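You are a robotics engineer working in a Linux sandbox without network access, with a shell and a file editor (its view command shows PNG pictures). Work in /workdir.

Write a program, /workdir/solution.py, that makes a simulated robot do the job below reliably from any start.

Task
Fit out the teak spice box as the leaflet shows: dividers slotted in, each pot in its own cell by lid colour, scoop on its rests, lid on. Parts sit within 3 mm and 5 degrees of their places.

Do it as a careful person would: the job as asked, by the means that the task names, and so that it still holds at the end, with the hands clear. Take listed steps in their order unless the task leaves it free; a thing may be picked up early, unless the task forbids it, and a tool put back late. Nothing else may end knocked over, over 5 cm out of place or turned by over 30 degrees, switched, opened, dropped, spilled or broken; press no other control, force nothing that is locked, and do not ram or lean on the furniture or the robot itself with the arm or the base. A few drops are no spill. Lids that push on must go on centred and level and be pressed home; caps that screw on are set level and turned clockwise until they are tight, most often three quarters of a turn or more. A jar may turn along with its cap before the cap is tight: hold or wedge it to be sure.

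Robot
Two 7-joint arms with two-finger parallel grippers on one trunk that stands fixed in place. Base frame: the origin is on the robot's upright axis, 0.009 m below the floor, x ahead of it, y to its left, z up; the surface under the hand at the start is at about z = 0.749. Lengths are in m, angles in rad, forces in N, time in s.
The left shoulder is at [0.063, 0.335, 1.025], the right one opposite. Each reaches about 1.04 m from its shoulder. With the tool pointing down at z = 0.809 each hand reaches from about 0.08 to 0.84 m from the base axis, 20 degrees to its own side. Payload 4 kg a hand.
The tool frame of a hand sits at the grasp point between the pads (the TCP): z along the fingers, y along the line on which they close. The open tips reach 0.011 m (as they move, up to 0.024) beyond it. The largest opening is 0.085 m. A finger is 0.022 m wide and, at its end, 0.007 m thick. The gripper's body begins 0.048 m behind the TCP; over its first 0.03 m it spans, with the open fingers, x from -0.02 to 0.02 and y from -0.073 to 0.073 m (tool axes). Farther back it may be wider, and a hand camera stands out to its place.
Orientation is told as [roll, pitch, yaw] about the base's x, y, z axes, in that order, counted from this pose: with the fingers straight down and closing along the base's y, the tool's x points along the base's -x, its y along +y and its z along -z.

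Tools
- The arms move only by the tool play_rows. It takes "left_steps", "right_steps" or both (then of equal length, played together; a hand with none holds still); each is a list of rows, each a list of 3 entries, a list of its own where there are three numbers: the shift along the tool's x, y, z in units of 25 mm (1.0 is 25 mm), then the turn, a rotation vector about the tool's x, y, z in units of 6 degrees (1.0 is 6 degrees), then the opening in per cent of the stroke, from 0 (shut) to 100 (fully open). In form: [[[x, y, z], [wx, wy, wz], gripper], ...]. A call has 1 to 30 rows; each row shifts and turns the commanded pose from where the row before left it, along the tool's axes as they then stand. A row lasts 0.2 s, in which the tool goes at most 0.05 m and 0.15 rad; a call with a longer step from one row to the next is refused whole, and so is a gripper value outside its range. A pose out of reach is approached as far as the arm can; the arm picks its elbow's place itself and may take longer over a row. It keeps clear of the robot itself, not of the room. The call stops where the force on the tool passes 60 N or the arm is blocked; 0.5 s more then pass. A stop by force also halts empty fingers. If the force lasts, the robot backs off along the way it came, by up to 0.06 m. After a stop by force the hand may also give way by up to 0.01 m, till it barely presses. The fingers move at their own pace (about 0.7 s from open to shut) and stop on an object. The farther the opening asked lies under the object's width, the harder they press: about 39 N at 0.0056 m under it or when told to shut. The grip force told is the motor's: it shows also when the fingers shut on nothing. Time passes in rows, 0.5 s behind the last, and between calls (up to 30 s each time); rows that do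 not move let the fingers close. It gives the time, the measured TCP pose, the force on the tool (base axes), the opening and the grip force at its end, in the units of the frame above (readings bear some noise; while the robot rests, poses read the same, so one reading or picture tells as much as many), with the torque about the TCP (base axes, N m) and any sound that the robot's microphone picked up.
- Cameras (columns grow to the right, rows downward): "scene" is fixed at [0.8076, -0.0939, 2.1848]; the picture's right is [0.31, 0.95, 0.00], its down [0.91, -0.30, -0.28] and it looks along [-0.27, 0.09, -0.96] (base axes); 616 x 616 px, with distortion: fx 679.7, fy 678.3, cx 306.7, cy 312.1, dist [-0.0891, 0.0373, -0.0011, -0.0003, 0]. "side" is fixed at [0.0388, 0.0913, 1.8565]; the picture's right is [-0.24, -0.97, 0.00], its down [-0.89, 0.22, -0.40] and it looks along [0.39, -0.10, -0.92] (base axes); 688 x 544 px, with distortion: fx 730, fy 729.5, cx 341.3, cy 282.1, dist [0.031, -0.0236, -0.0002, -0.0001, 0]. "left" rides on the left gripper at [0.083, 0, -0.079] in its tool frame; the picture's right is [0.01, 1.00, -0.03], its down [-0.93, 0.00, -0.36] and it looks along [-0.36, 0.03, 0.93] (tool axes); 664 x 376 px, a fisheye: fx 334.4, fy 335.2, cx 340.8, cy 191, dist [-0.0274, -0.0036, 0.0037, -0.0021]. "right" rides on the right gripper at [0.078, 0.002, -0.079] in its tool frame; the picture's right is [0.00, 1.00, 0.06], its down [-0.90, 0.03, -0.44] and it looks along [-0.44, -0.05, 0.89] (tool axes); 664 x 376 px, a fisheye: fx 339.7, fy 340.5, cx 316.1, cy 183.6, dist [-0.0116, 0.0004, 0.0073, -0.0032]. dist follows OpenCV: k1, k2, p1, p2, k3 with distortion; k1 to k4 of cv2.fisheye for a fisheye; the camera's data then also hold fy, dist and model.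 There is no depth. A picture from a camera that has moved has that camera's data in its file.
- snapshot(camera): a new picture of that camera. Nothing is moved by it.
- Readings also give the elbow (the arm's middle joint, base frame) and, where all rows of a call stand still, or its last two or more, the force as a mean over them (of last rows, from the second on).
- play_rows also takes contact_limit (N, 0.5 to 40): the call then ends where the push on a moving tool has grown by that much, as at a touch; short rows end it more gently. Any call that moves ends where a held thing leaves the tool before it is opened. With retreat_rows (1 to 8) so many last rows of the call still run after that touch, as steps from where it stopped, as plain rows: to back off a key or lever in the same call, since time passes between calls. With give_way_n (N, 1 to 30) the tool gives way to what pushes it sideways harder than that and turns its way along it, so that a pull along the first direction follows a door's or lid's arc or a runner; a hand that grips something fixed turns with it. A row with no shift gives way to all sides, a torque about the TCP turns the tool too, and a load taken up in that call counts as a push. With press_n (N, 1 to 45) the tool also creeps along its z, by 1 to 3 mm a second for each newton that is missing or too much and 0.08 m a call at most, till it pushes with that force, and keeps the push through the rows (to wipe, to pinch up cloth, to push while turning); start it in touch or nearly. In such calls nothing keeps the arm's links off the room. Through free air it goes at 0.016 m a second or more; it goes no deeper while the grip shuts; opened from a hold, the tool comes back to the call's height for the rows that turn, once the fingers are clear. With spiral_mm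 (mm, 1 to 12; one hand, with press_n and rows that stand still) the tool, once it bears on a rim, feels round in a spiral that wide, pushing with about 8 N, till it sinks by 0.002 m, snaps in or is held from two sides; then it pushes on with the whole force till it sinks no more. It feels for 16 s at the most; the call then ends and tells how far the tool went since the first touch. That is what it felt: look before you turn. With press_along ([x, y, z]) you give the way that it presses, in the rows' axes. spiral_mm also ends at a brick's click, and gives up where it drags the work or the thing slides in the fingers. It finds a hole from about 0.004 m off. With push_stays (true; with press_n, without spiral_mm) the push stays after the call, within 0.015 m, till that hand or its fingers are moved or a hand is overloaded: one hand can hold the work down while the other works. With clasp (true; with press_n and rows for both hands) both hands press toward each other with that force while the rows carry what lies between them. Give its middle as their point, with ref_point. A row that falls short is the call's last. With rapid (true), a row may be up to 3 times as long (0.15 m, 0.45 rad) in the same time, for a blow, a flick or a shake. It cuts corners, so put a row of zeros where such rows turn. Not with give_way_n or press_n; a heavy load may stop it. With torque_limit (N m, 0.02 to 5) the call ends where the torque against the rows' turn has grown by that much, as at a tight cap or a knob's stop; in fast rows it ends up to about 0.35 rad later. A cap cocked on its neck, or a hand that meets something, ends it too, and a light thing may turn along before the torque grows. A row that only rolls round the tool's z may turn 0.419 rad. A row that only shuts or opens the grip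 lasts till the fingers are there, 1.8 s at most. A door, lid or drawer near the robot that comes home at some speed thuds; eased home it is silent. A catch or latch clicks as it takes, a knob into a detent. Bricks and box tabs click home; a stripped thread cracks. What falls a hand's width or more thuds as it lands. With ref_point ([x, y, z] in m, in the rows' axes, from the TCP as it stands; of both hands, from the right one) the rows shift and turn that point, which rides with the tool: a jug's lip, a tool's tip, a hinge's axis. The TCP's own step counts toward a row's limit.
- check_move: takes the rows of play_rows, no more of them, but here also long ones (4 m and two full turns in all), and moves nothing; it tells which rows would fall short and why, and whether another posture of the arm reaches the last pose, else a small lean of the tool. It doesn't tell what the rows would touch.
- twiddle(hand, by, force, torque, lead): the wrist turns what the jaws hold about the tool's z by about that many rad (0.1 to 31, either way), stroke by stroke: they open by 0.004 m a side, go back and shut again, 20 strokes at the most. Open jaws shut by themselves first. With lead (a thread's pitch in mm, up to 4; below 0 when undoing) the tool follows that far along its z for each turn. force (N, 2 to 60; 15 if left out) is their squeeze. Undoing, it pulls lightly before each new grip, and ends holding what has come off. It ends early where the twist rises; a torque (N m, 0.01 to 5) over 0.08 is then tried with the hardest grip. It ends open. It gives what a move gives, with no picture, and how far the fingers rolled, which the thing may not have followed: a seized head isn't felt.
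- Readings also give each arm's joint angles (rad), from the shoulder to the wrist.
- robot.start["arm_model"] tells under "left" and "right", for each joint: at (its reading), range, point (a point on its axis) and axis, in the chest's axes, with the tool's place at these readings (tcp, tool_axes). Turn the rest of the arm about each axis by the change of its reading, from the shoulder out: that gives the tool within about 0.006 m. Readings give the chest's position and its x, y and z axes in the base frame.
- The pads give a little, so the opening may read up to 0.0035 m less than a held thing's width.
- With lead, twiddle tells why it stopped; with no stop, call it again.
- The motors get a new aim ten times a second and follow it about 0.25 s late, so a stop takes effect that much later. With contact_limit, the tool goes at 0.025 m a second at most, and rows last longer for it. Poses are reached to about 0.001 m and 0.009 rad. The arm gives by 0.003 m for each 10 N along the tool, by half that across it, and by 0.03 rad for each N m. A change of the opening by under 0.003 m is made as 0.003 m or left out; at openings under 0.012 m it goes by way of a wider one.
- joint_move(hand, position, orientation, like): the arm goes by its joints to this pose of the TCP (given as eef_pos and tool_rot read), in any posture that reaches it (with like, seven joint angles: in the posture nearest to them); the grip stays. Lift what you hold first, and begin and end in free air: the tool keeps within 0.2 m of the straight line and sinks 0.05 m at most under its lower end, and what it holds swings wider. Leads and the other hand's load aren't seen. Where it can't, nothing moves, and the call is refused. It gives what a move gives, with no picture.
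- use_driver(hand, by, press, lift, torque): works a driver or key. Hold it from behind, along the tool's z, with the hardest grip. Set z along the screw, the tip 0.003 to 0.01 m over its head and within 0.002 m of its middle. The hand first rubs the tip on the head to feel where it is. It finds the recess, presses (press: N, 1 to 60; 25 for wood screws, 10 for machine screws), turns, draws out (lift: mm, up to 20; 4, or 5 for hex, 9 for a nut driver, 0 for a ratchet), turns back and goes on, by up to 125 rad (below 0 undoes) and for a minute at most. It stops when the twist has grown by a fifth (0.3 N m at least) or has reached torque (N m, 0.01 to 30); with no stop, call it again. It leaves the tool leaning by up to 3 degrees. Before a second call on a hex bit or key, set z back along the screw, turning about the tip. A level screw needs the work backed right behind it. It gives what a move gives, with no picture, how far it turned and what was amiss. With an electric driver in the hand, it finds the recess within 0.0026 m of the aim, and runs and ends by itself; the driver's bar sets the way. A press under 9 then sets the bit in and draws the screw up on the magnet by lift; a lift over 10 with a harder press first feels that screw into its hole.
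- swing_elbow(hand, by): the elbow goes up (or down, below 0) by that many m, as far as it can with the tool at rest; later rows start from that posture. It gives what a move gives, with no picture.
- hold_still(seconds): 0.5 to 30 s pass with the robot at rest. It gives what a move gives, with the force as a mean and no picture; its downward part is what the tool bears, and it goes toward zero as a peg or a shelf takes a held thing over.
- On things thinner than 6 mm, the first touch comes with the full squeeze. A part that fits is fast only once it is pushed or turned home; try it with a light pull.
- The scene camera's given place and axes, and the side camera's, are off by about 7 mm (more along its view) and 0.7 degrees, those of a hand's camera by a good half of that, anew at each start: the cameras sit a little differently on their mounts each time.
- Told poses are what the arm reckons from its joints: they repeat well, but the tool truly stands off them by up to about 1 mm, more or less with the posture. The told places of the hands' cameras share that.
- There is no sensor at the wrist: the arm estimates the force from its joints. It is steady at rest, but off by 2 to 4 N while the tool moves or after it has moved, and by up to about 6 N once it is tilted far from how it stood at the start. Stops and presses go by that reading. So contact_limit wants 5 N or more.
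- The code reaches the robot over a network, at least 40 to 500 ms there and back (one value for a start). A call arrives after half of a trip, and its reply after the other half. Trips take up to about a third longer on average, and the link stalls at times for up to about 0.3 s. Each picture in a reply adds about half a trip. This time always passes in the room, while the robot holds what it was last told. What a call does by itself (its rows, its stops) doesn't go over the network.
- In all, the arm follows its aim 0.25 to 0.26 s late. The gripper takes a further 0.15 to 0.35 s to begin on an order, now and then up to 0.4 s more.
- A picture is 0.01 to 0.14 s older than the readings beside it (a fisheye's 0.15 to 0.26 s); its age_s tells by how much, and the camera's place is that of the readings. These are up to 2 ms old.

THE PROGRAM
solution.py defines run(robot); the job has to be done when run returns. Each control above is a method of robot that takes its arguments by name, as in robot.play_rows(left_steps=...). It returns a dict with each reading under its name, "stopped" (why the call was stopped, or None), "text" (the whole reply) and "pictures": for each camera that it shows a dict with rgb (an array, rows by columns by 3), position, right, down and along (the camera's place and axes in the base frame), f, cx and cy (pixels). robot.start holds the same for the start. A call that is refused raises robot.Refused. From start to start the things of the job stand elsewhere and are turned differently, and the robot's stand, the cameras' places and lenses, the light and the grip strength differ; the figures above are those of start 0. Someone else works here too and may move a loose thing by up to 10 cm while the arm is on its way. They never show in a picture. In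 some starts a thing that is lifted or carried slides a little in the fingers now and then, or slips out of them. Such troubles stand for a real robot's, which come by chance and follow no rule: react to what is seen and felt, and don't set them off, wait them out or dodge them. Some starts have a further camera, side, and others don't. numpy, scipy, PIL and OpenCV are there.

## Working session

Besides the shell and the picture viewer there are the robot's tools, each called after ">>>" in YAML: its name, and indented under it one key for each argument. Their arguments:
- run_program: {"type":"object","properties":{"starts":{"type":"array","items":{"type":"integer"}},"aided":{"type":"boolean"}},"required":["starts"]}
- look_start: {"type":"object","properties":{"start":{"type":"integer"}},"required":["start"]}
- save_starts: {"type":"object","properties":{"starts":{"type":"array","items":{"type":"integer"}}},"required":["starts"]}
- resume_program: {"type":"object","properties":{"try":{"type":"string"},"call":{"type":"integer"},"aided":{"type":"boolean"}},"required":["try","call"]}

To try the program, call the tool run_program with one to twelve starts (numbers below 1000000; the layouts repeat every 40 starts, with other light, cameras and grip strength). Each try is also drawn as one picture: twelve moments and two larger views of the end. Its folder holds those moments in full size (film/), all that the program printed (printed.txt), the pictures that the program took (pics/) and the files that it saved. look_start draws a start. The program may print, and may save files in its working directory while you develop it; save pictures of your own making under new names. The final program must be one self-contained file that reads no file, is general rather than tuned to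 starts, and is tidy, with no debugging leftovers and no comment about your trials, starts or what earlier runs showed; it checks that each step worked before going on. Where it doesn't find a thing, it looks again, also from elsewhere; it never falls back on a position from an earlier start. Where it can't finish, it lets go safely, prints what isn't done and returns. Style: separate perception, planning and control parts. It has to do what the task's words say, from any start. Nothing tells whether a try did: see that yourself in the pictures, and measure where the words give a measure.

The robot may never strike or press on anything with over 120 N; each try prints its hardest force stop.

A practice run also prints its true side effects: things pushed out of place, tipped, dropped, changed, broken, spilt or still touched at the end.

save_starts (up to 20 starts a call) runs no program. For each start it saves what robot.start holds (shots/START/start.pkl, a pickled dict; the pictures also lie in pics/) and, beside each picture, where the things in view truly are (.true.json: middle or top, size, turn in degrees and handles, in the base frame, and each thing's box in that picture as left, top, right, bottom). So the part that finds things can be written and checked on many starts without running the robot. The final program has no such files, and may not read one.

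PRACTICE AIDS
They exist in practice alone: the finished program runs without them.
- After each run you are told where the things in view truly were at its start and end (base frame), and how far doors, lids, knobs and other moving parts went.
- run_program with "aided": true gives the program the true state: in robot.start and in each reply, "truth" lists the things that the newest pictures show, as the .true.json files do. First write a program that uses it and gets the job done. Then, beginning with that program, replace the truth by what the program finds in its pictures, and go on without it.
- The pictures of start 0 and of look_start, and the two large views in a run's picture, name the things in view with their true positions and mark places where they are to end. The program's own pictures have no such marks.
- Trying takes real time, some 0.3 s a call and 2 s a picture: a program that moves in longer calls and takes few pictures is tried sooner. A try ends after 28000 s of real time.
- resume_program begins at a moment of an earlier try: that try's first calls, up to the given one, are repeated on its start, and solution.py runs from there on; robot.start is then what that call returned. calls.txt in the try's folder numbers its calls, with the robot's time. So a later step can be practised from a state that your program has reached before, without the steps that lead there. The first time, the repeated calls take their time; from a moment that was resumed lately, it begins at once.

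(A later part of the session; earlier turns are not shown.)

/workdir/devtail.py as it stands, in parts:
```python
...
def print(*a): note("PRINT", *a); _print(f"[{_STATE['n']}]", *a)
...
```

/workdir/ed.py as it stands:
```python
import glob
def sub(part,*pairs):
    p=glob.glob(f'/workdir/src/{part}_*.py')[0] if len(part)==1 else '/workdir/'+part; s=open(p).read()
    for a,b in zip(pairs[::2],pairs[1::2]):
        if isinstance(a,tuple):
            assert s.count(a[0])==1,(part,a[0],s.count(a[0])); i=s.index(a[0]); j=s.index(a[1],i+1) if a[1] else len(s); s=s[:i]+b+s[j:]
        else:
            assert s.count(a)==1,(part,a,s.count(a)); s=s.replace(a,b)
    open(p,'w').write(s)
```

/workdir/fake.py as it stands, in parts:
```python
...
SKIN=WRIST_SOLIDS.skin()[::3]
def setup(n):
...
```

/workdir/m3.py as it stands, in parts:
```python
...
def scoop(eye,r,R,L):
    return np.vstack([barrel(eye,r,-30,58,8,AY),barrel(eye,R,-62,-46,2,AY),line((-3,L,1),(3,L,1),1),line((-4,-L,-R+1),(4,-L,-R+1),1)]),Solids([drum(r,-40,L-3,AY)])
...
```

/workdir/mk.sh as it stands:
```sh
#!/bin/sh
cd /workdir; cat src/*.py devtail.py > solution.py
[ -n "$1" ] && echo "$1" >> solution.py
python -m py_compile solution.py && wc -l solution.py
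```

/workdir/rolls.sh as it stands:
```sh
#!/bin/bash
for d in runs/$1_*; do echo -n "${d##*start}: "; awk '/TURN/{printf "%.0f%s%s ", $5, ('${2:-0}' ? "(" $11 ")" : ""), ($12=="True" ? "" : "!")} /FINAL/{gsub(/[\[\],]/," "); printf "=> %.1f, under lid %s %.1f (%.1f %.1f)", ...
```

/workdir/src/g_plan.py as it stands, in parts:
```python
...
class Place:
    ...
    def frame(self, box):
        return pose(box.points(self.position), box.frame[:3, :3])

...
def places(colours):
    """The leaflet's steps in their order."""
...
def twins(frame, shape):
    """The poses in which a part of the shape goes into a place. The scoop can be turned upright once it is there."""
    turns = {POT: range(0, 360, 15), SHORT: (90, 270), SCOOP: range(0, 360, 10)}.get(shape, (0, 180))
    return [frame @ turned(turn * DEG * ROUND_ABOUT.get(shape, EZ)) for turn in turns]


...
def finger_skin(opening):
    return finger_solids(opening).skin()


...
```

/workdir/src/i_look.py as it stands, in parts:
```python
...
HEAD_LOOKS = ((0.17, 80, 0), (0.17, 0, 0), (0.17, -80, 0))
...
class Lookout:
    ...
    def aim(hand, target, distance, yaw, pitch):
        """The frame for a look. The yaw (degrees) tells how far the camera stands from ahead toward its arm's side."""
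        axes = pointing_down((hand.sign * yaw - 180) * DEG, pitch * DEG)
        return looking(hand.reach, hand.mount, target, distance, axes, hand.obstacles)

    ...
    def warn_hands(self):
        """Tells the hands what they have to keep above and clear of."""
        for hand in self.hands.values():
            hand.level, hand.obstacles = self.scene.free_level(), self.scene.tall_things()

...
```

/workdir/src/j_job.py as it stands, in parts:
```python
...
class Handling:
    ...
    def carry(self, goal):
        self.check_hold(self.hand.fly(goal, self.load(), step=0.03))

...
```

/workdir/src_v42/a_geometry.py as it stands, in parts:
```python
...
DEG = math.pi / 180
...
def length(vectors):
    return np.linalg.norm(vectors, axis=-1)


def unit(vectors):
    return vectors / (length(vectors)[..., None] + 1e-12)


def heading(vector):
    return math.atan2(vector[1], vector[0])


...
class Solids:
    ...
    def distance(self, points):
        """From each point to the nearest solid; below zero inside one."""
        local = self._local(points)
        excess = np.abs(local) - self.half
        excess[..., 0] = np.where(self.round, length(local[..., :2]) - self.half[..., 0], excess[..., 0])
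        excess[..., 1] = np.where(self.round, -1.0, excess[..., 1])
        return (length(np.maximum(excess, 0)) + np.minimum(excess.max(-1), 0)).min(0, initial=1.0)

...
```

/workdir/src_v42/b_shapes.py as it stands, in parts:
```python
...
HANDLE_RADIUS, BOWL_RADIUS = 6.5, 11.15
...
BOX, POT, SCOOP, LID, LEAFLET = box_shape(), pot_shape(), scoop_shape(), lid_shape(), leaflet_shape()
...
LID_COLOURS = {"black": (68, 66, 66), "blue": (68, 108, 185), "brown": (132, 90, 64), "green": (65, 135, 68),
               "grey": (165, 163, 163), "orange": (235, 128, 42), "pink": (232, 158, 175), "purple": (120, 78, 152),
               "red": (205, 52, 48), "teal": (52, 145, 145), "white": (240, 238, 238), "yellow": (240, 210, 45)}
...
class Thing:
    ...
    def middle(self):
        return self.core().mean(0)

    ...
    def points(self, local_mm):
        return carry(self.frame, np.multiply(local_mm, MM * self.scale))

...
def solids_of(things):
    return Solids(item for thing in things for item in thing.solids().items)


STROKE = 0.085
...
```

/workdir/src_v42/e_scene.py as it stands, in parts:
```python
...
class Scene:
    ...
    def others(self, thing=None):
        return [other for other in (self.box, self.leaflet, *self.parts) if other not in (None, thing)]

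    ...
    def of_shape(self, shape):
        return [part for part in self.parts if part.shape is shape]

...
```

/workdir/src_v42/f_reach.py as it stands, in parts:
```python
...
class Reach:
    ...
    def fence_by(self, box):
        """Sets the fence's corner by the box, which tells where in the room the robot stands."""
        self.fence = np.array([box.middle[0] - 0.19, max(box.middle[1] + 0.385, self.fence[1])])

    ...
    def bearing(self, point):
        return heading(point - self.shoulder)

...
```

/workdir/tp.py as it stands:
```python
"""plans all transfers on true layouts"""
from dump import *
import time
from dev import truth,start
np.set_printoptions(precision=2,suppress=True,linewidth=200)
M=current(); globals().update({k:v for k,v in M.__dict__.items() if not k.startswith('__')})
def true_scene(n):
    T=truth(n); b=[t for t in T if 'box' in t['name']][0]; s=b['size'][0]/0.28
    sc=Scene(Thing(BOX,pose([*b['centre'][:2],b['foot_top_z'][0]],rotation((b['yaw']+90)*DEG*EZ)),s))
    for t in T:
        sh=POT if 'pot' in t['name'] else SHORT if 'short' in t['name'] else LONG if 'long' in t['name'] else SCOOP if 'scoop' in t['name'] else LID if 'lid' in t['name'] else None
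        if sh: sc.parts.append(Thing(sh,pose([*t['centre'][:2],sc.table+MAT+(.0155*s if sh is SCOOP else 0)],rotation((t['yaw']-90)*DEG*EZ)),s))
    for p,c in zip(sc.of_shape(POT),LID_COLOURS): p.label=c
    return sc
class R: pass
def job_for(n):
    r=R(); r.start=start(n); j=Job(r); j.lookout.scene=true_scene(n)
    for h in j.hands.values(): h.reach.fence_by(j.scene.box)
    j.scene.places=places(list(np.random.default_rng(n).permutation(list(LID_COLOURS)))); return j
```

```bash
cd /workdir && python - <<'E'
from ed import sub
sub('b','HANDLE_RADIUS, BOWL_RADIUS = 6.5, 11.15','HANDLE_RADIUS, BOWL_RADIUS, SCOOP_HEAD = 6.5, 11.15, (0, -55, 0)')
E
cat > t13.py <<'E'
from fake import *
for n in range(40):
    b,j=setup(n); sc=j.lookout.scene=b.scene; sc.places=places(list(LID_COLOURS)); lid=sc.of_shape(LID)
    sc.parts=[Thing(p.shape,twins(p.frame(sc.box),p.shape)[0],sc.box.scale) for p in sc.places[:-1]]; scoop=sc.parts[-1]; sc.parts+=lid; j.lookout.warn_hands(); O=solids_of(sc.others()); out=[]
    for h in j.hands.values():
        h.reach.fence_by(sc.box); t=scoop.points(SCOOP_HEAD); turn=h.sign*h.reach.bearing(t)/DEG
        for d,y,p in HEAD_LOOKS:
            f=j.lookout.aim(h,t,d,turn+y,p); e=carry(f,h.mount[:3,3])-t
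            out.append(f'{O.distance(carry(f,np.vstack([SKIN,finger_skin(STROKE)]))).min()*1e3:3.0f}/{length(e)*100:.0f}/{heading(e)/DEG:4.0f}/{math.acos(unit(e)[2])/DEG:2.0f}')
    print(n,sc.box.middle[:2],*out)
E
timeout 550 python t13.py > /tmp/o.txt; sort -k2,2 -t'[' /tmp/o.txt | awk 'NR<=7||NR%6==0'; grep -oE ' [0-9]+/(17|25|33)/' /tmp/o.txt | sort -n | head -3
```

```text
21 [ 0.45 -0.12]  37/17/ -61/20  42/17/  19/20  35/17/  99/20  40/17/  20/24  37/17/ -60/24  37/17/-140/24
2 [ 0.46 -0.  ]  35/17/ -35/24  34/17/  45/24  34/17/ 125/24  48/17/  40/20  44/17/ -40/20  43/17/-120/20
15 [ 0.47 -0.01]  35/17/ -42/25  34/17/  38/25  34/17/ 118/25  37/17/  25/25  37/17/ -55/25  37/17/-135/25
3 [ 0.47 -0.03]  53/17/ -46/18  48/17/  34/18  47/17/ 114/18  30/17/  21/28  30/17/ -59/28  30/17/-139/28
28 [ 0.47 -0.04]  37/17/ -50/21  35/17/  30/21  35/17/ 110/21  43/17/  19/18  41/17/ -61/18  39/17/-141/18
19 [ 0.49 -0.05]  33/17/ -49/24  33/17/  31/24  33/17/ 111/24  35/17/  37/24  33/17/ -43/24  33/17/-123/24
38 [ 0.53 -0.  ]  37/17/ -42/24  40/17/  38/24  37/17/ 118/24  41/17/  44/25  38/17/ -36/25  38/17/-116/25
39 [ 0.58 -0.12]  35/17/ -68/22  38/17/  12/22  35/17/  92/22  37/17/  39/23  34/17/ -41/23  34/17/-121/23
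18 [ 0.63 -0.03]  35/17/ -60/23  38/17/  20/23  35/17/ 100/23  35/17/  45/23  33/17/ -35/23  33/17/-115/23
26 [ 0.72 -0.06]  36/17/ -64/27  39/17/  16/27  36/17/  96/27  48/17/  62/22  39/17/ -42/13  44/17/-143/22
13 [0.53 0.07]  42/17/ -28/21  40/17/  52/21  40/17/ 132/21  33/17/  47/26  33/17/ -33/26  33/17/-113/26
24 [0.64 0.1 ]  43/17/ -38/21  43/17/  42/21  42/17/ 122/21  41/17/  41/21  46/17/ -39/21  41/17/-119/21
 28/17/
 28/17/
 28/17/
```

```bash
cd /workdir && ./mk.sh && awk 'length>120' src/*.py; timeout 500 python fake.py 21 2>&1 | tail -5 | cut -c1-250
```

```text
2508 solution.py
21 [ 0.45 -0.12] t844 jm5 cpu57 start:rack36@24 start:elbowbackl-67@30 front_long:rack52@98
```

>>> run_program:
  starts: [324,325,328,329,330,331,332,333,334,339,341,342]

```text
start 324: the program ran to its end; ended at 1079 s after 518 calls; force stops 0; side effects: none; picture: runs/043_start324/film.png
truly, at the start (base frame, m): teak spice box middle [0.659, -0.007, 0.752], turned -82.0 degrees; short divider middle [0.502, -0.328, 0.753], turned 95.0 degrees; short divider middle [0.547, -0.321, 0.753], turned 95.0 degrees; short divider middle [0.573, -0.322, 0.753], turned 95.0 degrees; long divider middle [0.483, 0.305, 0.753], turned 91.0 degrees; long divider middle [0.522, 0.319, 0.753], turned 82.0 degrees; turmeric pot middle [0.705, 0.291, 0.769], turned -146.0 degrees; pepper pot middle [0.613, 0.351, 0.769], turned 53.0 degrees; chilli pot middle [0.695, 0.352, 0.769], turned -43.0 degrees; salt pot middle [0.624, 0.197, 0.769], turned -54.0 degrees; cardamom pot middle [0.78, 0.343, 0.769], turned 156.0 degrees; urad dal pot middle [0.622, 0.275, 0.769], turned -7.0 degrees; cloves pot middle [0.687, 0.428, 0.769], turned 77.0 degrees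; toor dal pot middle [0.777, 0.278, 0.769], turned -89.0 degrees; cumin pot middle [0.696, 0.198, 0.769], turned 49.0 degrees; hing pot middle [0.79, 0.202, 0.769], turned -26.0 degrees
truly, at the end (base frame, m): teak spice box middle [0.659, -0.007, 0.752], turned -82.0 degrees; short divider middle [0.682, -0.063, 0.755], turned -172.0 degrees; short divider middle [0.674, -0.005, 0.755], turned 8.0 degrees; short divider middle [0.666, 0.053, 0.755], turned 8.0 degrees; long divider middle [0.703, -0.001, 0.755], turned 98.0 degrees; long divider middle [0.645, -0.009, 0.755], turned 98.0 degrees; turmeric pot middle [0.722, 0.09, 0.771], turned -152.0 degrees; pepper pot middle [0.728, 0.032, 0.771], turned 33.0 degrees; chilli pot middle [0.737, -0.025, 0.771], turned -52.0 degrees; salt pot middle [0.744, -0.085, 0.771], turned -76.0 degrees; cardamom pot middle [0.662, 0.082, 0.771], turned 135.0 degrees; urad dal pot middle [0.671, 0.023, 0.771], turned -14.0 degrees; cloves pot middle [0.679, -0.036, 0.771], turned 41.0 degrees; toor dal pot middle [0.686, -0.093, 0.771], turned -112.0 degrees; cumin pot middle [0.604, 0.074, 0.771], turned 41.0 degrees; hing pot middle [0.613, 0.016, 0.771], turned -48.0 degrees
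[518] the spice box is fitted out
[518] real 1325 cpu 95 elbow (0.3721, 120)

start 325: the program ran to its end; ended at 1262 s after 581 calls; force stops 0; side effects: none; picture: runs/043_start325/film.png
truly, at the start (base frame, m): teak spice box middle [0.648, 0.016, 0.771], turned -84.0 degrees; short divider middle [0.516, -0.322, 0.772], turned 100.0 degrees; short divider middle [0.552, -0.316, 0.772], turned 100.0 degrees; short divider middle [0.588, -0.31, 0.772], turned 100.0 degrees; long divider middle [0.436, 0.314, 0.772], turned 94.0 degrees; long divider middle [0.472, 0.316, 0.772], turned 94.0 degrees; turmeric pot middle [0.734, 0.279, 0.788], turned 152.0 degrees; pepper pot middle [0.649, 0.352, 0.788], turned 91.0 degrees; chilli pot middle [0.719, 0.46, 0.788], turned -57.0 degrees; salt pot middle [0.712, 0.376, 0.788], turned -110.0 degrees; cardamom pot middle [0.655, 0.429, 0.788], turned -44.0 degrees; urad dal pot middle [0.573, 0.297, 0.788], turned -20.0 degrees; cloves pot middle [0.667, 0.29, 0.788], turned -96.0 degrees; toor dal pot middle [0.655, 0.217, 0.788], turned 153.0 degrees; cumin pot middle [0.757, 0.21, 0.788], turned -164.0 degrees; hing pot middle [0.588, 0.461, 0.788], turned -1.0 degrees
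truly, at the end (base frame, m): teak spice box middle [0.648, 0.016, 0.771], turned -84.0 degrees; short divider middle [0.67, -0.041, 0.774], turned -173.0 degrees; short divider middle [0.663, 0.018, 0.774], turned 7.0 degrees; short divider middle [0.657, 0.077, 0.774], turned 7.0 degrees; long divider middle [0.634, 0.015, 0.774], turned 97.0 degrees; long divider middle [0.693, 0.021, 0.774], turned 97.0 degrees; turmeric pot middle [0.714, 0.113, 0.79], turned -180.0 degrees; pepper pot middle [0.72, 0.054, 0.79], turned 68.0 degrees; chilli pot middle [0.726, -0.004, 0.79], turned -79.0 degrees; salt pot middle [0.734, -0.064, 0.79], turned -133.0 degrees; cardamom pot middle [0.653, 0.107, 0.79], turned -66.0 degrees; urad dal pot middle [0.661, 0.048, 0.79], turned -28.0 degrees; cloves pot middle [0.667, -0.011, 0.79], turned -104.0 degrees; toor dal pot middle [0.674, -0.072, 0.79], turned 129.0 degrees; cumin pot middle [0.595, 0.101, 0.79], turned -177.0 degrees; hing pot middle [0.601, 0.04, 0.79], turned -25.0 degrees
[268] yellow pot: it is not between the fingers
[581] the spice box is fitted out
[581] real 1561 cpu 129 elbow (0.3941, 132)

start 328: the program ran to its end; ended at 1098 s after 538 calls; force stops 0; side effects: none; picture: runs/043_start328/film.png
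truly, at the start (base frame, m): teak spice box middle [0.538, -0.023, 0.756], turned -103.0 degrees; short divider middle [0.298, -0.279, 0.757], turned 77.0 degrees; short divider middle [0.33, -0.286, 0.757], turned 77.0 degrees; short divider middle [0.362, -0.293, 0.757], turned 77.0 degrees; long divider middle [0.373, 0.318, 0.757], turned 79.0 degrees; long divider middle [0.404, 0.311, 0.757], turned 79.0 degrees; turmeric pot middle [0.511, 0.262, 0.771], turned -105.0 degrees; pepper pot middle [0.615, 0.17, 0.771], turned 24.0 degrees; chilli pot middle [0.526, 0.395, 0.771], turned -51.0 degrees; salt pot middle [0.494, 0.334, 0.771], turned -32.0 degrees; cardamom pot middle [0.612, 0.379, 0.771], turned 136.0 degrees; urad dal pot middle [0.471, 0.191, 0.771], turned 33.0 degrees; cloves pot middle [0.668, 0.305, 0.771], turned -91.0 degrees; toor dal pot middle [0.581, 0.25, 0.771], turned -138.0 degrees; cumin pot middle [0.55, 0.162, 0.771], turned -97.0 degrees; hing pot middle [0.574, 0.311, 0.771], turned -163.0 degrees
truly, at the end (base frame, m): teak spice box middle [0.538, -0.023, 0.756], turned -103.0 degrees; short divider middle [0.551, -0.026, 0.759], turned -13.0 degrees; short divider middle [0.539, -0.078, 0.759], turned -13.0 degrees; short divider middle [0.563, 0.027, 0.759], turned -13.0 degrees; long divider middle [0.524, -0.02, 0.759], turned 77.0 degrees; long divider middle [0.577, -0.032, 0.759], turned 77.0 degrees; turmeric pot middle [0.622, 0.041, 0.773], turned -133.0 degrees; pepper pot middle [0.609, -0.012, 0.773], turned -3.0 degrees; chilli pot middle [0.598, -0.063, 0.773], turned -94.0 degrees; salt pot middle [0.586, -0.117, 0.773], turned -59.0 degrees; cardamom pot middle [0.569, 0.053, 0.773], turned 107.0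 degrees; urad dal pot middle [0.557, 0.0, 0.773], turned 21.0 degrees; cloves pot middle [0.545, -0.052, 0.773], turned -89.0 degrees; toor dal pot middle [0.533, -0.104, 0.773], turned -166.0 degrees; cumin pot middle [0.516, 0.065, 0.773], turned -109.0 degrees; hing pot middle [0.505, 0.013, 0.773], turned 169.0 degrees
[538] the spice box is fitted out
[538] real 1355 cpu 108 elbow (0.3549, 125)

start 329: the program ran to its end; ended at 1290 s after 524 calls; force stops 0; side effects: none; picture: runs/043_start329/film.png
truly, at the start (base frame, m): teak spice box middle [0.602, -0.039, 0.765], turned -81.0 degrees; short divider middle [0.4, -0.356, 0.766], turned 83.0 degrees; short divider middle [0.429, -0.359, 0.766], turned 88.0 degrees; short divider middle [0.464, -0.352, 0.766], turned 88.0 degrees; long divider middle [0.406, 0.272, 0.766], turned -92.0 degrees; long divider middle [0.44, 0.271, 0.766], turned 88.0 degrees; turmeric pot middle [0.622, 0.383, 0.781], turned -45.0 degrees; pepper pot middle [0.617, 0.316, 0.781], turned 126.0 degrees; chilli pot middle [0.702, 0.239, 0.781], turned 28.0 degrees; salt pot middle [0.687, 0.171, 0.781], turned -34.0 degrees; cardamom pot middle [0.684, 0.296, 0.781], turned 91.0 degrees; urad dal pot middle [0.545, 0.381, 0.781], turned -47.0 degrees; cloves pot middle [0.696, 0.354, 0.781], turned 63.0 degrees; toor dal pot middle [0.619, 0.148, 0.781], turned -49.0 degrees; cumin pot middle [0.554, 0.239, 0.781], turned 65.0 degrees; hing pot middle [0.545, 0.314, 0.781], turned -61.0 degrees
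truly, at the end (base frame, m): teak spice box middle [0.602, -0.039, 0.765], turned -81.0 degrees; short divider middle [0.626, -0.093, 0.768], turned 10.0 degrees; short divider middle [0.617, -0.037, 0.768], turned 10.0 degrees; short divider middle [0.607, 0.018, 0.768], turned 10.0 degrees; long divider middle [0.644, -0.033, 0.768], turned -80.0 degrees; long divider middle [0.589, -0.042, 0.768], turned 99.0 degrees; turmeric pot middle [0.659, 0.055, 0.783], turned -65.0 degrees; pepper pot middle [0.668, 0.001, 0.783], turned 105.0 degrees; chilli pot middle [0.677, -0.055, 0.783], turned 8.0 degrees; salt pot middle [0.687, -0.111, 0.783], turned -54.0 degrees; cardamom pot middle [0.602, 0.045, 0.783], turned 72.0 degrees; urad dal pot middle [0.613, -0.009, 0.783], turned -83.0 degrees; cloves pot middle [0.622, -0.064, 0.783], turned 71.0 degrees; toor dal pot middle [0.631, -0.121, 0.783], turned -54.0 degrees; cumin pot middle [0.547, 0.038, 0.783], turned 44.0 degrees; hing pot middle [0.557, -0.019, 0.783], turned -81.0 degrees
[524] the spice box is fitted out
[524] real 1520 cpu 107 elbow (0.352, 120)

start 330: the program ran to its end; ended at 1270 s after 556 calls; force stops 1, the hardest at 60 N; side effects: none; picture: runs/043_start330/film.png
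truly, at the start (base frame, m): teak spice box middle [0.629, -0.022, 0.766], turned -86.0 degrees; short divider middle [0.418, -0.347, 0.767], turned 88.0 degrees; short divider middle [0.452, -0.348, 0.767], turned 88.0 degrees; short divider middle [0.475, -0.351, 0.767], turned 89.0 degrees; long divider middle [0.481, 0.28, 0.767], turned 86.0 degrees; long divider middle [0.499, 0.287, 0.767], turned 86.0 degrees; turmeric pot middle [0.762, 0.39, 0.782], turned -93.0 degrees; pepper pot middle [0.745, 0.259, 0.782], turned -144.0 degrees; chilli pot middle [0.731, 0.158, 0.782], turned -64.0 degrees; salt pot middle [0.683, 0.326, 0.782], turned -152.0 degrees; cardamom pot middle [0.603, 0.366, 0.782], turned -53.0 degrees; urad dal pot middle [0.684, 0.253, 0.782], turned 146.0 degrees; cloves pot middle [0.596, 0.231, 0.782], turned -175.0 degrees; toor dal pot middle [0.578, 0.165, 0.782], turned 118.0 degrees; cumin pot middle [0.665, 0.172, 0.782], turned -174.0 degrees; hing pot middle [0.621, 0.304, 0.782], turned -7.0 degrees
truly, at the end (base frame, m): teak spice box middle [0.63, -0.022, 0.766], turned -86.0 degrees; short divider middle [0.648, -0.077, 0.769], turned 4.0 degrees; short divider middle [0.644, -0.021, 0.769], turned 4.0 degrees; short divider middle [0.64, 0.034, 0.769], turned 4.0 degrees; long divider middle [0.616, -0.024, 0.769], turned 94.0 degrees; long divider middle [0.672, -0.019, 0.769], turned 94.0 degrees; turmeric pot middle [0.694, 0.066, 0.784], turned -119.0 degrees; pepper pot middle [0.699, 0.011, 0.784], turned -171.0 degrees; chilli pot middle [0.701, -0.046, 0.784], turned -76.0 degrees; salt pot middle [0.706, -0.102, 0.784], turned -178.0 degrees; cardamom pot middle [0.638, 0.063, 0.784], turned -80.0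 degrees; urad dal pot middle [0.643, 0.006, 0.784], turned 136.0 degrees; cloves pot middle [0.647, -0.049, 0.784], turned 172.0 degrees; toor dal pot middle [0.65, -0.105, 0.784], turned 107.0 degrees; cumin pot middle [0.581, 0.057, 0.784], turned 176.0 degrees; hing pot middle [0.587, 0.003, 0.784], turned -18.0 degrees
[556] the spice box is fitted out
[556] real 1514 cpu 128 elbow (0.3611, 121)

start 331: the program ran to its end; ended at 1148 s after 564 calls; force stops 0; side effects: none; picture: runs/043_start331/film.png
truly, at the start (base frame, m): teak spice box middle [0.536, -0.084, 0.756], turned -100.0 degrees; short divider middle [0.293, -0.404, 0.757], turned 94.0 degrees; short divider middle [0.327, -0.401, 0.757], turned 94.0 degrees; short divider middle [0.361, -0.399, 0.757], turned 94.0 degrees; long divider middle [0.337, 0.236, 0.757], turned 86.0 degrees; long divider middle [0.371, 0.234, 0.757], turned -93.0 degrees; turmeric pot middle [0.621, 0.182, 0.771], turned -74.0 degrees; pepper pot middle [0.685, 0.396, 0.764], turned 105.0 degrees; chilli pot middle [0.49, 0.316, 0.771], turned 0.0 degrees; salt pot middle [0.53, 0.126, 0.771], turned 166.0 degrees; cardamom pot middle [0.541, 0.279, 0.771], turned -92.0 degrees; urad dal pot middle [0.586, 0.406, 0.764], turned 168.0 degrees; cloves pot middle [0.481, 0.175, 0.771], turned -95.0 degrees; toor dal pot middle [0.63, 0.246, 0.771], turned 109.0 degrees; cumin pot middle [0.456, 0.111, 0.771], turned 91.0 degrees; hing pot middle [0.464, 0.26, 0.771], turned -26.0 degrees
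truly, at the end (base frame, m): teak spice box middle [0.536, -0.084, 0.756], turned -100.0 degrees; short divider middle [0.55, -0.086, 0.759], turned 170.0 degrees; short divider middle [0.54, -0.141, 0.759], turned 170.0 degrees; short divider middle [0.56, -0.031, 0.759], turned 170.0 degrees; long divider middle [0.578, -0.091, 0.759], turned 80.0 degrees; long divider middle [0.523, -0.082, 0.759], turned -100.0 degrees; turmeric pot middle [0.62, -0.014, 0.773], turned -99.0 degrees; pepper pot middle [0.611, -0.069, 0.773], turned 61.0 degrees; chilli pot middle [0.602, -0.124, 0.773], turned -42.0 degrees; salt pot middle [0.591, -0.178, 0.773], turned 156.0 degrees; cardamom pot middle [0.566, -0.004, 0.773], turned -118.0 degrees; urad dal pot middle [0.556, -0.059, 0.773], turned 128.0 degrees; cloves pot middle [0.546, -0.113, 0.773], turned -104.0 degrees; toor dal pot middle [0.536, -0.17, 0.773], turned 84.0 degrees; cumin pot middle [0.51, 0.007, 0.773], turned 80.0 degrees; hing pot middle [0.501, -0.05, 0.773], turned -52.0 degrees
[564] the spice box is fitted out
[564] real 1415 cpu 98 elbow (0.318, 40)

start 332: the program ran to its end; ended at 1212 s after 536 calls; force stops 0; side effects: none; picture: runs/043_start332/film.png
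truly, at the start (base frame, m): teak spice box middle [0.588, -0.096, 0.752], turned -105.0 degrees; short divider middle [0.34, -0.413, 0.753], turned 89.0 degrees; short divider middle [0.375, -0.414, 0.753], turned 89.0 degrees; short divider middle [0.409, -0.414, 0.753], turned 89.0 degrees; long divider middle [0.422, 0.274, 0.753], turned 75.0 degrees; long divider middle [0.463, 0.246, 0.753], turned 73.0 degrees; turmeric pot middle [0.736, 0.305, 0.768], turned -173.0 degrees; pepper pot middle [0.552, 0.281, 0.768], turned -78.0 degrees; chilli pot middle [0.725, 0.234, 0.768], turned -95.0 degrees; salt pot middle [0.654, 0.321, 0.768], turned 163.0 degrees; cardamom pot middle [0.544, 0.138, 0.768], turned -103.0 degrees; urad dal pot middle [0.654, 0.257, 0.768], turned 97.0 degrees; cloves pot middle [0.667, 0.101, 0.768], turned -56.0 degrees; toor dal pot middle [0.566, 0.204, 0.768], turned 95.0 degrees; cumin pot middle [0.633, 0.163, 0.768], turned 3.0 degrees; hing pot middle [0.696, 0.161, 0.768], turned 163.0 degrees
truly, at the end (base frame, m): teak spice box middle [0.588, -0.096, 0.752], turned -105.0 degrees; short divider middle [0.602, -0.101, 0.755], turned 165.0 degrees; short divider middle [0.587, -0.156, 0.755], turned 165.0 degrees; short divider middle [0.617, -0.046, 0.755], turned 165.0 degrees; long divider middle [0.574, -0.094, 0.755], turned 75.0 degrees; long divider middle [0.63, -0.108, 0.755], turned 75.0 degrees; turmeric pot middle [0.681, -0.033, 0.77], turned 157.0 degrees; pepper pot middle [0.665, -0.087, 0.77], turned -94.0 degrees; chilli pot middle [0.649, -0.144, 0.77], turned -124.0 degrees; salt pot middle [0.634, -0.2, 0.77], turned 133.0 degrees; cardamom pot middle [0.625, -0.018, 0.77], turned -118.0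 degrees; urad dal pot middle [0.611, -0.074, 0.77], turned 66.0 degrees; cloves pot middle [0.595, -0.129, 0.77], turned -72.0 degrees; toor dal pot middle [0.58, -0.184, 0.77], turned 65.0 degrees; cumin pot middle [0.57, -0.003, 0.77], turned -12.0 degrees; hing pot middle [0.554, -0.058, 0.77], turned 147.0 degrees
[536] the spice box is fitted out
[536] real 1432 cpu 97 elbow (0.3172, 40)

start 333: the program ran to its end; ended at 1127 s after 522 calls; force stops 0; side effects: none; picture: runs/043_start333/film.png
truly, at the start (base frame, m): teak spice box middle [0.528, 0.07, 0.752], turned -98.0 degrees; short divider middle [0.324, -0.292, 0.753], turned 94.0 degrees; short divider middle [0.346, -0.294, 0.753], turned 94.0 degrees; short divider middle [0.391, -0.287, 0.753], turned 94.0 degrees; long divider middle [0.346, 0.384, 0.753], turned 84.0 degrees; long divider middle [0.379, 0.381, 0.753], turned 84.0 degrees; turmeric pot middle [0.549, 0.268, 0.768], turned -137.0 degrees; pepper pot middle [0.481, 0.28, 0.768], turned -88.0 degrees; chilli pot middle [0.477, 0.466, 0.768], turned 10.0 degrees; salt pot middle [0.624, 0.38, 0.768], turned -5.0 degrees; cardamom pot middle [0.614, 0.318, 0.768], turned -84.0 degrees; urad dal pot middle [0.536, 0.533, 0.761], turned -88.0 degrees; cloves pot middle [0.503, 0.412, 0.768], turned 59.0 degrees; toor dal pot middle [0.483, 0.346, 0.768], turned -145.0 degrees; cumin pot middle [0.625, 0.239, 0.768], turned -87.0 degrees; hing pot middle [0.539, 0.326, 0.768], turned -78.0 degrees
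truly, at the end (base frame, m): teak spice box middle [0.528, 0.07, 0.752], turned -98.0 degrees; short divider middle [0.549, 0.122, 0.755], turned 172.0 degrees; short divider middle [0.542, 0.067, 0.755], turned 172.0 degrees; short divider middle [0.534, 0.012, 0.755], turned 172.0 degrees; long divider middle [0.57, 0.063, 0.755], turned 82.0 degrees; long divider middle [0.514, 0.071, 0.755], turned -98.0 degrees; turmeric pot middle [0.609, 0.142, 0.77], turned -144.0 degrees; pepper pot middle [0.601, 0.087, 0.77], turned -112.0 degrees; chilli pot middle [0.593, 0.032, 0.77], turned -27.0 degrees; salt pot middle [0.586, -0.023, 0.77], turned -26.0 degrees; cardamom pot middle [0.553, 0.151, 0.77], turned -92.0 degrees; urad dal pot middle [0.546, 0.094, 0.77], turned -125.0 degrees; cloves pot middle [0.539, 0.04, 0.77], turned 21.0 degrees; toor dal pot middle [0.531, -0.016, 0.77], turned -167.0 degrees; cumin pot middle [0.498, 0.159, 0.77], turned -81.0 degrees; hing pot middle [0.491, 0.101, 0.77], turned -101.0 degrees
[522] the spice box is fitted out
[522] real 1416 cpu 131 elbow (0.3762, 96)

start 334: the program ran to its end; ended at 2321 s after 771 calls; force stops 0; side effects: none; picture: runs/043_start334/film.png
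truly, at the start (base frame, m): teak spice box middle [0.477, 0.078, 0.77], turned -77.0 degrees; short divider middle [0.309, -0.253, 0.771], turned 93.0 degrees; short divider middle [0.343, -0.251, 0.771], turned 93.0 degrees; short divider middle [0.367, -0.253, 0.771], turned 93.0 degrees; long divider middle [0.291, 0.377, 0.771], turned 98.0 degrees; long divider middle [0.343, 0.365, 0.771], turned 98.0 degrees; turmeric pot middle [0.423, 0.427, 0.786], turned 30.0 degrees; pepper pot middle [0.569, 0.572, 0.784], turned 17.0 degrees; chilli pot middle [0.582, 0.469, 0.786], turned -37.0 degrees; salt pot middle [0.427, 0.361, 0.786], turned -164.0 degrees; cardamom pot middle [0.443, 0.283, 0.786], turned -166.0 degrees; urad dal pot middle [0.595, 0.374, 0.786], turned -43.0 degrees; cloves pot middle [0.491, 0.428, 0.786], turned 94.0 degrees; toor dal pot middle [0.517, 0.293, 0.786], turned -33.0 degrees; cumin pot middle [0.492, 0.51, 0.786], turned -73.0 degrees; hing pot middle [0.579, 0.314, 0.786], turned -40.0 degrees
truly, at the end (base frame, m): teak spice box middle [0.477, 0.078, 0.77], turned -77.0 degrees; short divider middle [0.504, 0.026, 0.773], turned 13.0 degrees; short divider middle [0.492, 0.081, 0.773], turned 13.0 degrees; short divider middle [0.479, 0.137, 0.773], turned 13.0 degrees; long divider middle [0.464, 0.076, 0.773], turned -77.0 degrees; long divider middle [0.52, 0.087, 0.773], turned -77.0 degrees; turmeric pot middle [0.529, 0.177, 0.788], turned 13.0 degrees; pepper pot middle [0.541, 0.122, 0.788], turned -29.0 degrees; chilli pot middle [0.554, 0.067, 0.788], turned -125.0 degrees; salt pot middle [0.567, 0.012, 0.788], turned -24.0 degrees; cardamom pot middle [0.472, 0.164, 0.788], turned -166.0 degrees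; urad dal pot middle [0.484, 0.109, 0.788], turned -62.0 degrees; cloves pot middle [0.498, 0.053, 0.788], turned 63.0 degrees; toor dal pot middle [0.51, -0.002, 0.788], turned -50.0 degrees; cumin pot middle [0.417, 0.153, 0.788], turned -105.0 degrees; hing pot middle [0.429, 0.096, 0.788], turned -57.0 degrees
[155] front long divider: it is not between the fingers
[230] blue pot: it is not between the fingers
[293] red pot: it is not between the fingers
[771] the spice box is fitted out
[771] real 2732 cpu 541 elbow (0.486, 388)

start 339: the program ran to its end; ended at 1337 s after 522 calls; force stops 0; side effects: none; picture: runs/043_start339/film.png
truly, at the start (base frame, m): teak spice box middle [0.486, -0.053, 0.753], turned -90.0 degrees; short divider middle [0.252, -0.329, 0.754], turned 83.0 degrees; short divider middle [0.28, -0.35, 0.755], turned 88.0 degrees; short divider middle [0.32, -0.338, 0.754], turned 83.0 degrees; long divider middle [0.318, 0.257, 0.754], turned 90.0 degrees; long divider middle [0.337, 0.257, 0.754], turned 89.0 degrees; turmeric pot middle [0.45, 0.356, 0.77], turned 16.0 degrees; pepper pot middle [0.595, 0.302, 0.77], turned 88.0 degrees; chilli pot middle [0.578, 0.137, 0.77], turned -57.0 degrees; salt pot middle [0.467, 0.281, 0.77], turned -2.0 degrees; cardamom pot middle [0.517, 0.156, 0.77], turned 84.0 degrees; urad dal pot middle [0.591, 0.236, 0.77], turned -144.0 degrees; cloves pot middle [0.532, 0.219, 0.77], turned 155.0 degrees; toor dal pot middle [0.539, 0.358, 0.77], turned 7.0 degrees; cumin pot middle [0.605, 0.37, 0.77], turned -63.0 degrees; hing pot middle [0.448, 0.211, 0.77], turned 93.0 degrees
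truly, at the end (base frame, m): teak spice box middle [0.486, -0.053, 0.753], turned -90.0 degrees; short divider middle [0.501, -0.053, 0.756], turned -180.0 degrees; short divider middle [0.501, -0.11, 0.756], turned -180.0 degrees; short divider middle [0.5, 0.003, 0.756], turned 0.0 degrees; long divider middle [0.473, -0.054, 0.756], turned 90.0 degrees; long divider middle [0.529, -0.053, 0.756], turned 90.0 degrees; turmeric pot middle [0.558, 0.032, 0.771], turned -16.0 degrees; pepper pot middle [0.558, -0.025, 0.771], turned 73.0 degrees; chilli pot middle [0.557, -0.081, 0.771], turned -71.0 degrees; salt pot middle [0.557, -0.138, 0.771], turned -32.0 degrees; cardamom pot middle [0.501, 0.032, 0.771], turned 85.0 degrees; urad dal pot middle [0.501, -0.025, 0.771], turned -174.0 degrees; cloves pot middle [0.501, -0.08, 0.771], turned 140.0 degrees; toor dal pot middle [0.501, -0.138, 0.771], turned -23.0 degrees; cumin pot middle [0.445, 0.032, 0.771], turned -93.0 degrees; hing pot middle [0.444, -0.025, 0.771], turned 79.0 degrees
[522] the spice box is fitted out
[522] real 1631 cpu 170 elbow (0.3319, 40)

start 341: the program ran to its end; ended at 1240 s after 560 calls; force stops 0; side effects: none; picture: runs/043_start341/film.png
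truly, at the start (base frame, m): teak spice box middle [0.454, -0.118, 0.772], turned -88.0 degrees; short divider middle [0.232, -0.415, 0.773], turned -99.0 degrees; short divider middle [0.269, -0.421, 0.773], turned 81.0 degrees; short divider middle [0.295, -0.413, 0.773], turned 81.0 degrees; long divider middle [0.292, 0.217, 0.773], turned 85.0 degrees; long divider middle [0.328, 0.205, 0.773], turned 85.0 degrees; turmeric pot middle [0.54, 0.312, 0.789], turned 17.0 degrees; pepper pot middle [0.517, 0.172, 0.789], turned -172.0 degrees; chilli pot middle [0.426, 0.18, 0.789], turned 37.0 degrees; salt pot middle [0.504, 0.093, 0.789], turned -40.0 degrees; cardamom pot middle [0.581, 0.237, 0.789], turned -33.0 degrees; urad dal pot middle [0.584, 0.151, 0.789], turned -80.0 degrees; cloves pot middle [0.476, 0.312, 0.789], turned 126.0 degrees; toor dal pot middle [0.426, 0.101, 0.789], turned 38.0 degrees; cumin pot middle [0.581, 0.07, 0.789], turned 44.0 degrees; hing pot middle [0.617, 0.318, 0.789], turned 172.0 degrees
truly, at the end (base frame, m): teak spice box middle [0.454, -0.118, 0.772], turned -88.0 degrees; short divider middle [0.472, -0.178, 0.775], turned 2.0 degrees; short divider middle [0.469, -0.118, 0.775], turned -178.0 degrees; short divider middle [0.467, -0.057, 0.775], turned -178.0 degrees; long divider middle [0.439, -0.119, 0.775], turned 92.0 degrees; long divider middle [0.5, -0.117, 0.775], turned 92.0 degrees; turmeric pot middle [0.527, -0.024, 0.791], turned -10.0 degrees; pepper pot middle [0.528, -0.086, 0.791], turned 175.0 degrees; chilli pot middle [0.531, -0.146, 0.791], turned 24.0 degrees; salt pot middle [0.534, -0.207, 0.791], turned -54.0 degrees; cardamom pot middle [0.467, -0.027, 0.791], turned -61.0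 degrees; urad dal pot middle [0.468, -0.088, 0.791], turned -94.0 degrees; cloves pot middle [0.471, -0.148, 0.791], turned 99.0 degrees; toor dal pot middle [0.473, -0.21, 0.791], turned 19.0 degrees; cumin pot middle [0.405, -0.03, 0.791], turned 32.0 degrees; hing pot middle [0.409, -0.09, 0.791], turned 130.0 degrees
[271] orange pot: it is not between the fingers
[560] the spice box is fitted out
[560] real 1519 cpu 128 elbow (0.3179, 45)

start 342: the program ran to its end; ended at 1157 s after 517 calls; force stops 0; side effects: none; picture: runs/043_start342/film.png
truly, at the start (base frame, m): teak spice box middle [0.53, 0.017, 0.754], turned -93.0 degrees; short divider middle [0.335, -0.333, 0.755], turned 93.0 degrees; short divider middle [0.373, -0.337, 0.755], turned 98.0 degrees; short divider middle [0.4, -0.33, 0.755], turned 93.0 degrees; long divider middle [0.354, 0.316, 0.755], turned 87.0 degrees; long divider middle [0.387, 0.315, 0.755], turned 87.0 degrees; turmeric pot middle [0.624, 0.185, 0.769], turned 83.0 degrees; pepper pot middle [0.473, 0.336, 0.769], turned -143.0 degrees; chilli pot middle [0.622, 0.336, 0.769], turned -101.0 degrees; salt pot middle [0.618, 0.26, 0.769], turned 52.0 degrees; cardamom pot middle [0.543, 0.197, 0.769], turned 168.0 degrees; urad dal pot middle [0.498, 0.284, 0.769], turned -108.0 degrees; cloves pot middle [0.457, 0.208, 0.769], turned -123.0 degrees; toor dal pot middle [0.631, 0.395, 0.769], turned -80.0 degrees; cumin pot middle [0.561, 0.414, 0.769], turned 92.0 degrees; hing pot middle [0.467, 0.475, 0.762], turned -79.0 degrees
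truly, at the end (base frame, m): teak spice box middle [0.53, 0.017, 0.754], turned -93.0 degrees; short divider middle [0.541, -0.039, 0.757], turned 177.0 degrees; short divider middle [0.544, 0.015, 0.757], turned 177.0 degrees; short divider middle [0.547, 0.07, 0.757], turned 177.0 degrees; long divider middle [0.517, 0.017, 0.757], turned 87.0 degrees; long divider middle [0.571, 0.014, 0.757], turned 87.0 degrees; turmeric pot middle [0.604, 0.094, 0.771], turned 64.0 degrees; pepper pot middle [0.6, 0.04, 0.771], turned -160.0 degrees; chilli pot middle [0.597, -0.015, 0.771], turned -119.0 degrees; salt pot middle [0.596, -0.069, 0.771], turned 34.0 degrees; cardamom pot middle [0.549, 0.097, 0.771], turned 150.0 degrees; urad dal pot middle [0.546, 0.043, 0.771], turned -128.0 degrees; cloves pot middle [0.543, -0.012, 0.771], turned -141.0 degrees; toor dal pot middle [0.54, -0.067, 0.771], turned -112.0 degrees; cumin pot middle [0.494, 0.1, 0.771], turned 60.0 degrees; hing pot middle [0.492, 0.046, 0.771], turned -112.0 degrees
[517] the spice box is fitted out
[517] real 1368 cpu 95 elbow (0.3622, 94)
```

```bash
cd /workdir && grep -n STOP runs/043_start330/notes.txt; ./rolls.sh 043; grep VIEWS runs/043_*/notes.txt | cut -c1-260; cat runs/043_start330/printed.txt | tail -20
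```

```text
290:[466 1060s] STOP stopped in row 9 (left hand): the force on the tool changed by as much as was asked; the commanded pose now lies on the row's line, as far along as th [('left', [0.3, 1.0, 0.1])]
291:[469 1066s] STOP stopped in row 7 (left hand): the force on the tool changed by as much as was asked; the commanded pose now lies on the row's line, as far along as th [('left', [-0.1, 0.4, 1.9])]
295:[482 1096s] STOP stopped in row 9 (left hand): the force on the tool changed by as much as was asked; the commanded pose now lies on the row's line, as far along as th [('left', [-0.6, 0.8, 1.4])]
296:[485 1101s] STOP stopped in row 7 (left hand): the force on the tool changed by as much as was asked; the commanded pose now lies on the row's line, as far along as th [('left', [0.1, 0.0, 1.8])]
300:[498 1131s] STOP stopped in row 11 (left hand): the force on the tool changed by as much as was asked; the commanded pose now lies on the row's line, as far along as t [('left', [1.2, -1.1, 1.3])]
301:[501 1137s] STOP stopped in row 6 (left hand): the force on the tool changed by as much as was asked; the commanded pose now lies on the row's line, as far along as th [('left', [-0.5, 1.0, 0.9])]
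339:[551 1258s] STOP stopped in row 4 (right hand): the force on the tool passed its limit at 60 N (the readings are from after the stop); the commanded pose is now the me [('right', [0.4, 1.0, 0.9])]
324: 10 => 0.5, under lid True 1.3 (0.5 -0.5)
325: -11 => -0.6, under lid True -0.2 (-0.4 -1.0)
328: -10 => 2.1, under lid True 0.2 (0.2 -0.8)
329: 12 => 0.1, under lid True 0.8 (0.3 -0.8)
330: -22 -12 9 => 2.4, under lid True 1.1 (0.4 0.8)
331: 11 -7 7 => -1.0, under lid True -0.7 (-0.0 0.3)
332: -7 -3 => 0.3, under lid True -0.1 (0.1 -0.4)
333: -12 => 2.4, under lid True 3.5 (0.4 0.1)
334: -11 5 => 0.2, under lid True 0.3 (0.2 0.8)
339: -8 => -0.1, under lid True -1.4 (0.7 0.2)
341: -10 => -1.6, under lid True 0.0 (-0.3 0.4)
342: -10 => 2.0, under lid True 0.9 (-0.2 0.2)
runs/043_start324/notes.txt:[490 1020s] VIEWS [ 0.51  1.26  0.98  2.21  0.54 -0.09  0.91  1.12]
runs/043_start325/notes.txt:[553 1200s] VIEWS [-0.61 -0.24 -0.54 -0.38 -1.67 -2.05 -1.72 -1.02]
runs/043_start328/notes.txt:[508 1041s] VIEWS [ 2.14  0.24  0.87 -0.75 -0.12 -0.6  -0.56  2.03]
runs/043_start329/notes.txt:[496 1222s] VIEWS [ 0.08  0.82 -0.04  0.95  0.73 -0.16  0.12 -0.41]
runs/043_start330/notes.txt:[528 1209s] VIEWS [ 2.41  1.15  1.43  1.86 -0.54  1.21  0.89  3.11]
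runs/043_start331/notes.txt:[536 1092s] VIEWS [-1.02 -0.73 -0.02 -0.9   0.1   0.01 -1.76 -0.39]
runs/043_start332/notes.txt:[508 1150s] VIEWS [ 0.3  -0.08  0.69 -0.16  0.01  0.3   0.48 -0.33]
runs/043_start333/notes.txt:[494 1068s] VIEWS [2.35 3.55 2.35 1.03 2.87 1.05 4.43 3.17]
runs/043_start334/notes.txt:[741 2249s] VIEWS [ 0.25  0.35 -0.06 -0.   -0.24  0.07 -1.09  1.72]
runs/043_start339/notes.txt:[494 1268s] VIEWS [-0.12 -1.41 -0.92 -0.7  -0.88 -1.79 -0.92 -0.  ]
runs/043_start341/notes.txt:[532 1178s] VIEWS [-1.64  0.02 -1.02 -2.01 -2.2  -2.15 -1.91 -2.48]
runs/043_start342/notes.txt:[489 1100s] VIEWS [ 2.01  0.88 -0.03  0.03 -0.07  0.47  2.09  0.47]
[556] the spice box is fitted out
[556] real 1514 cpu 128 elbow (0.3611, 121)
```

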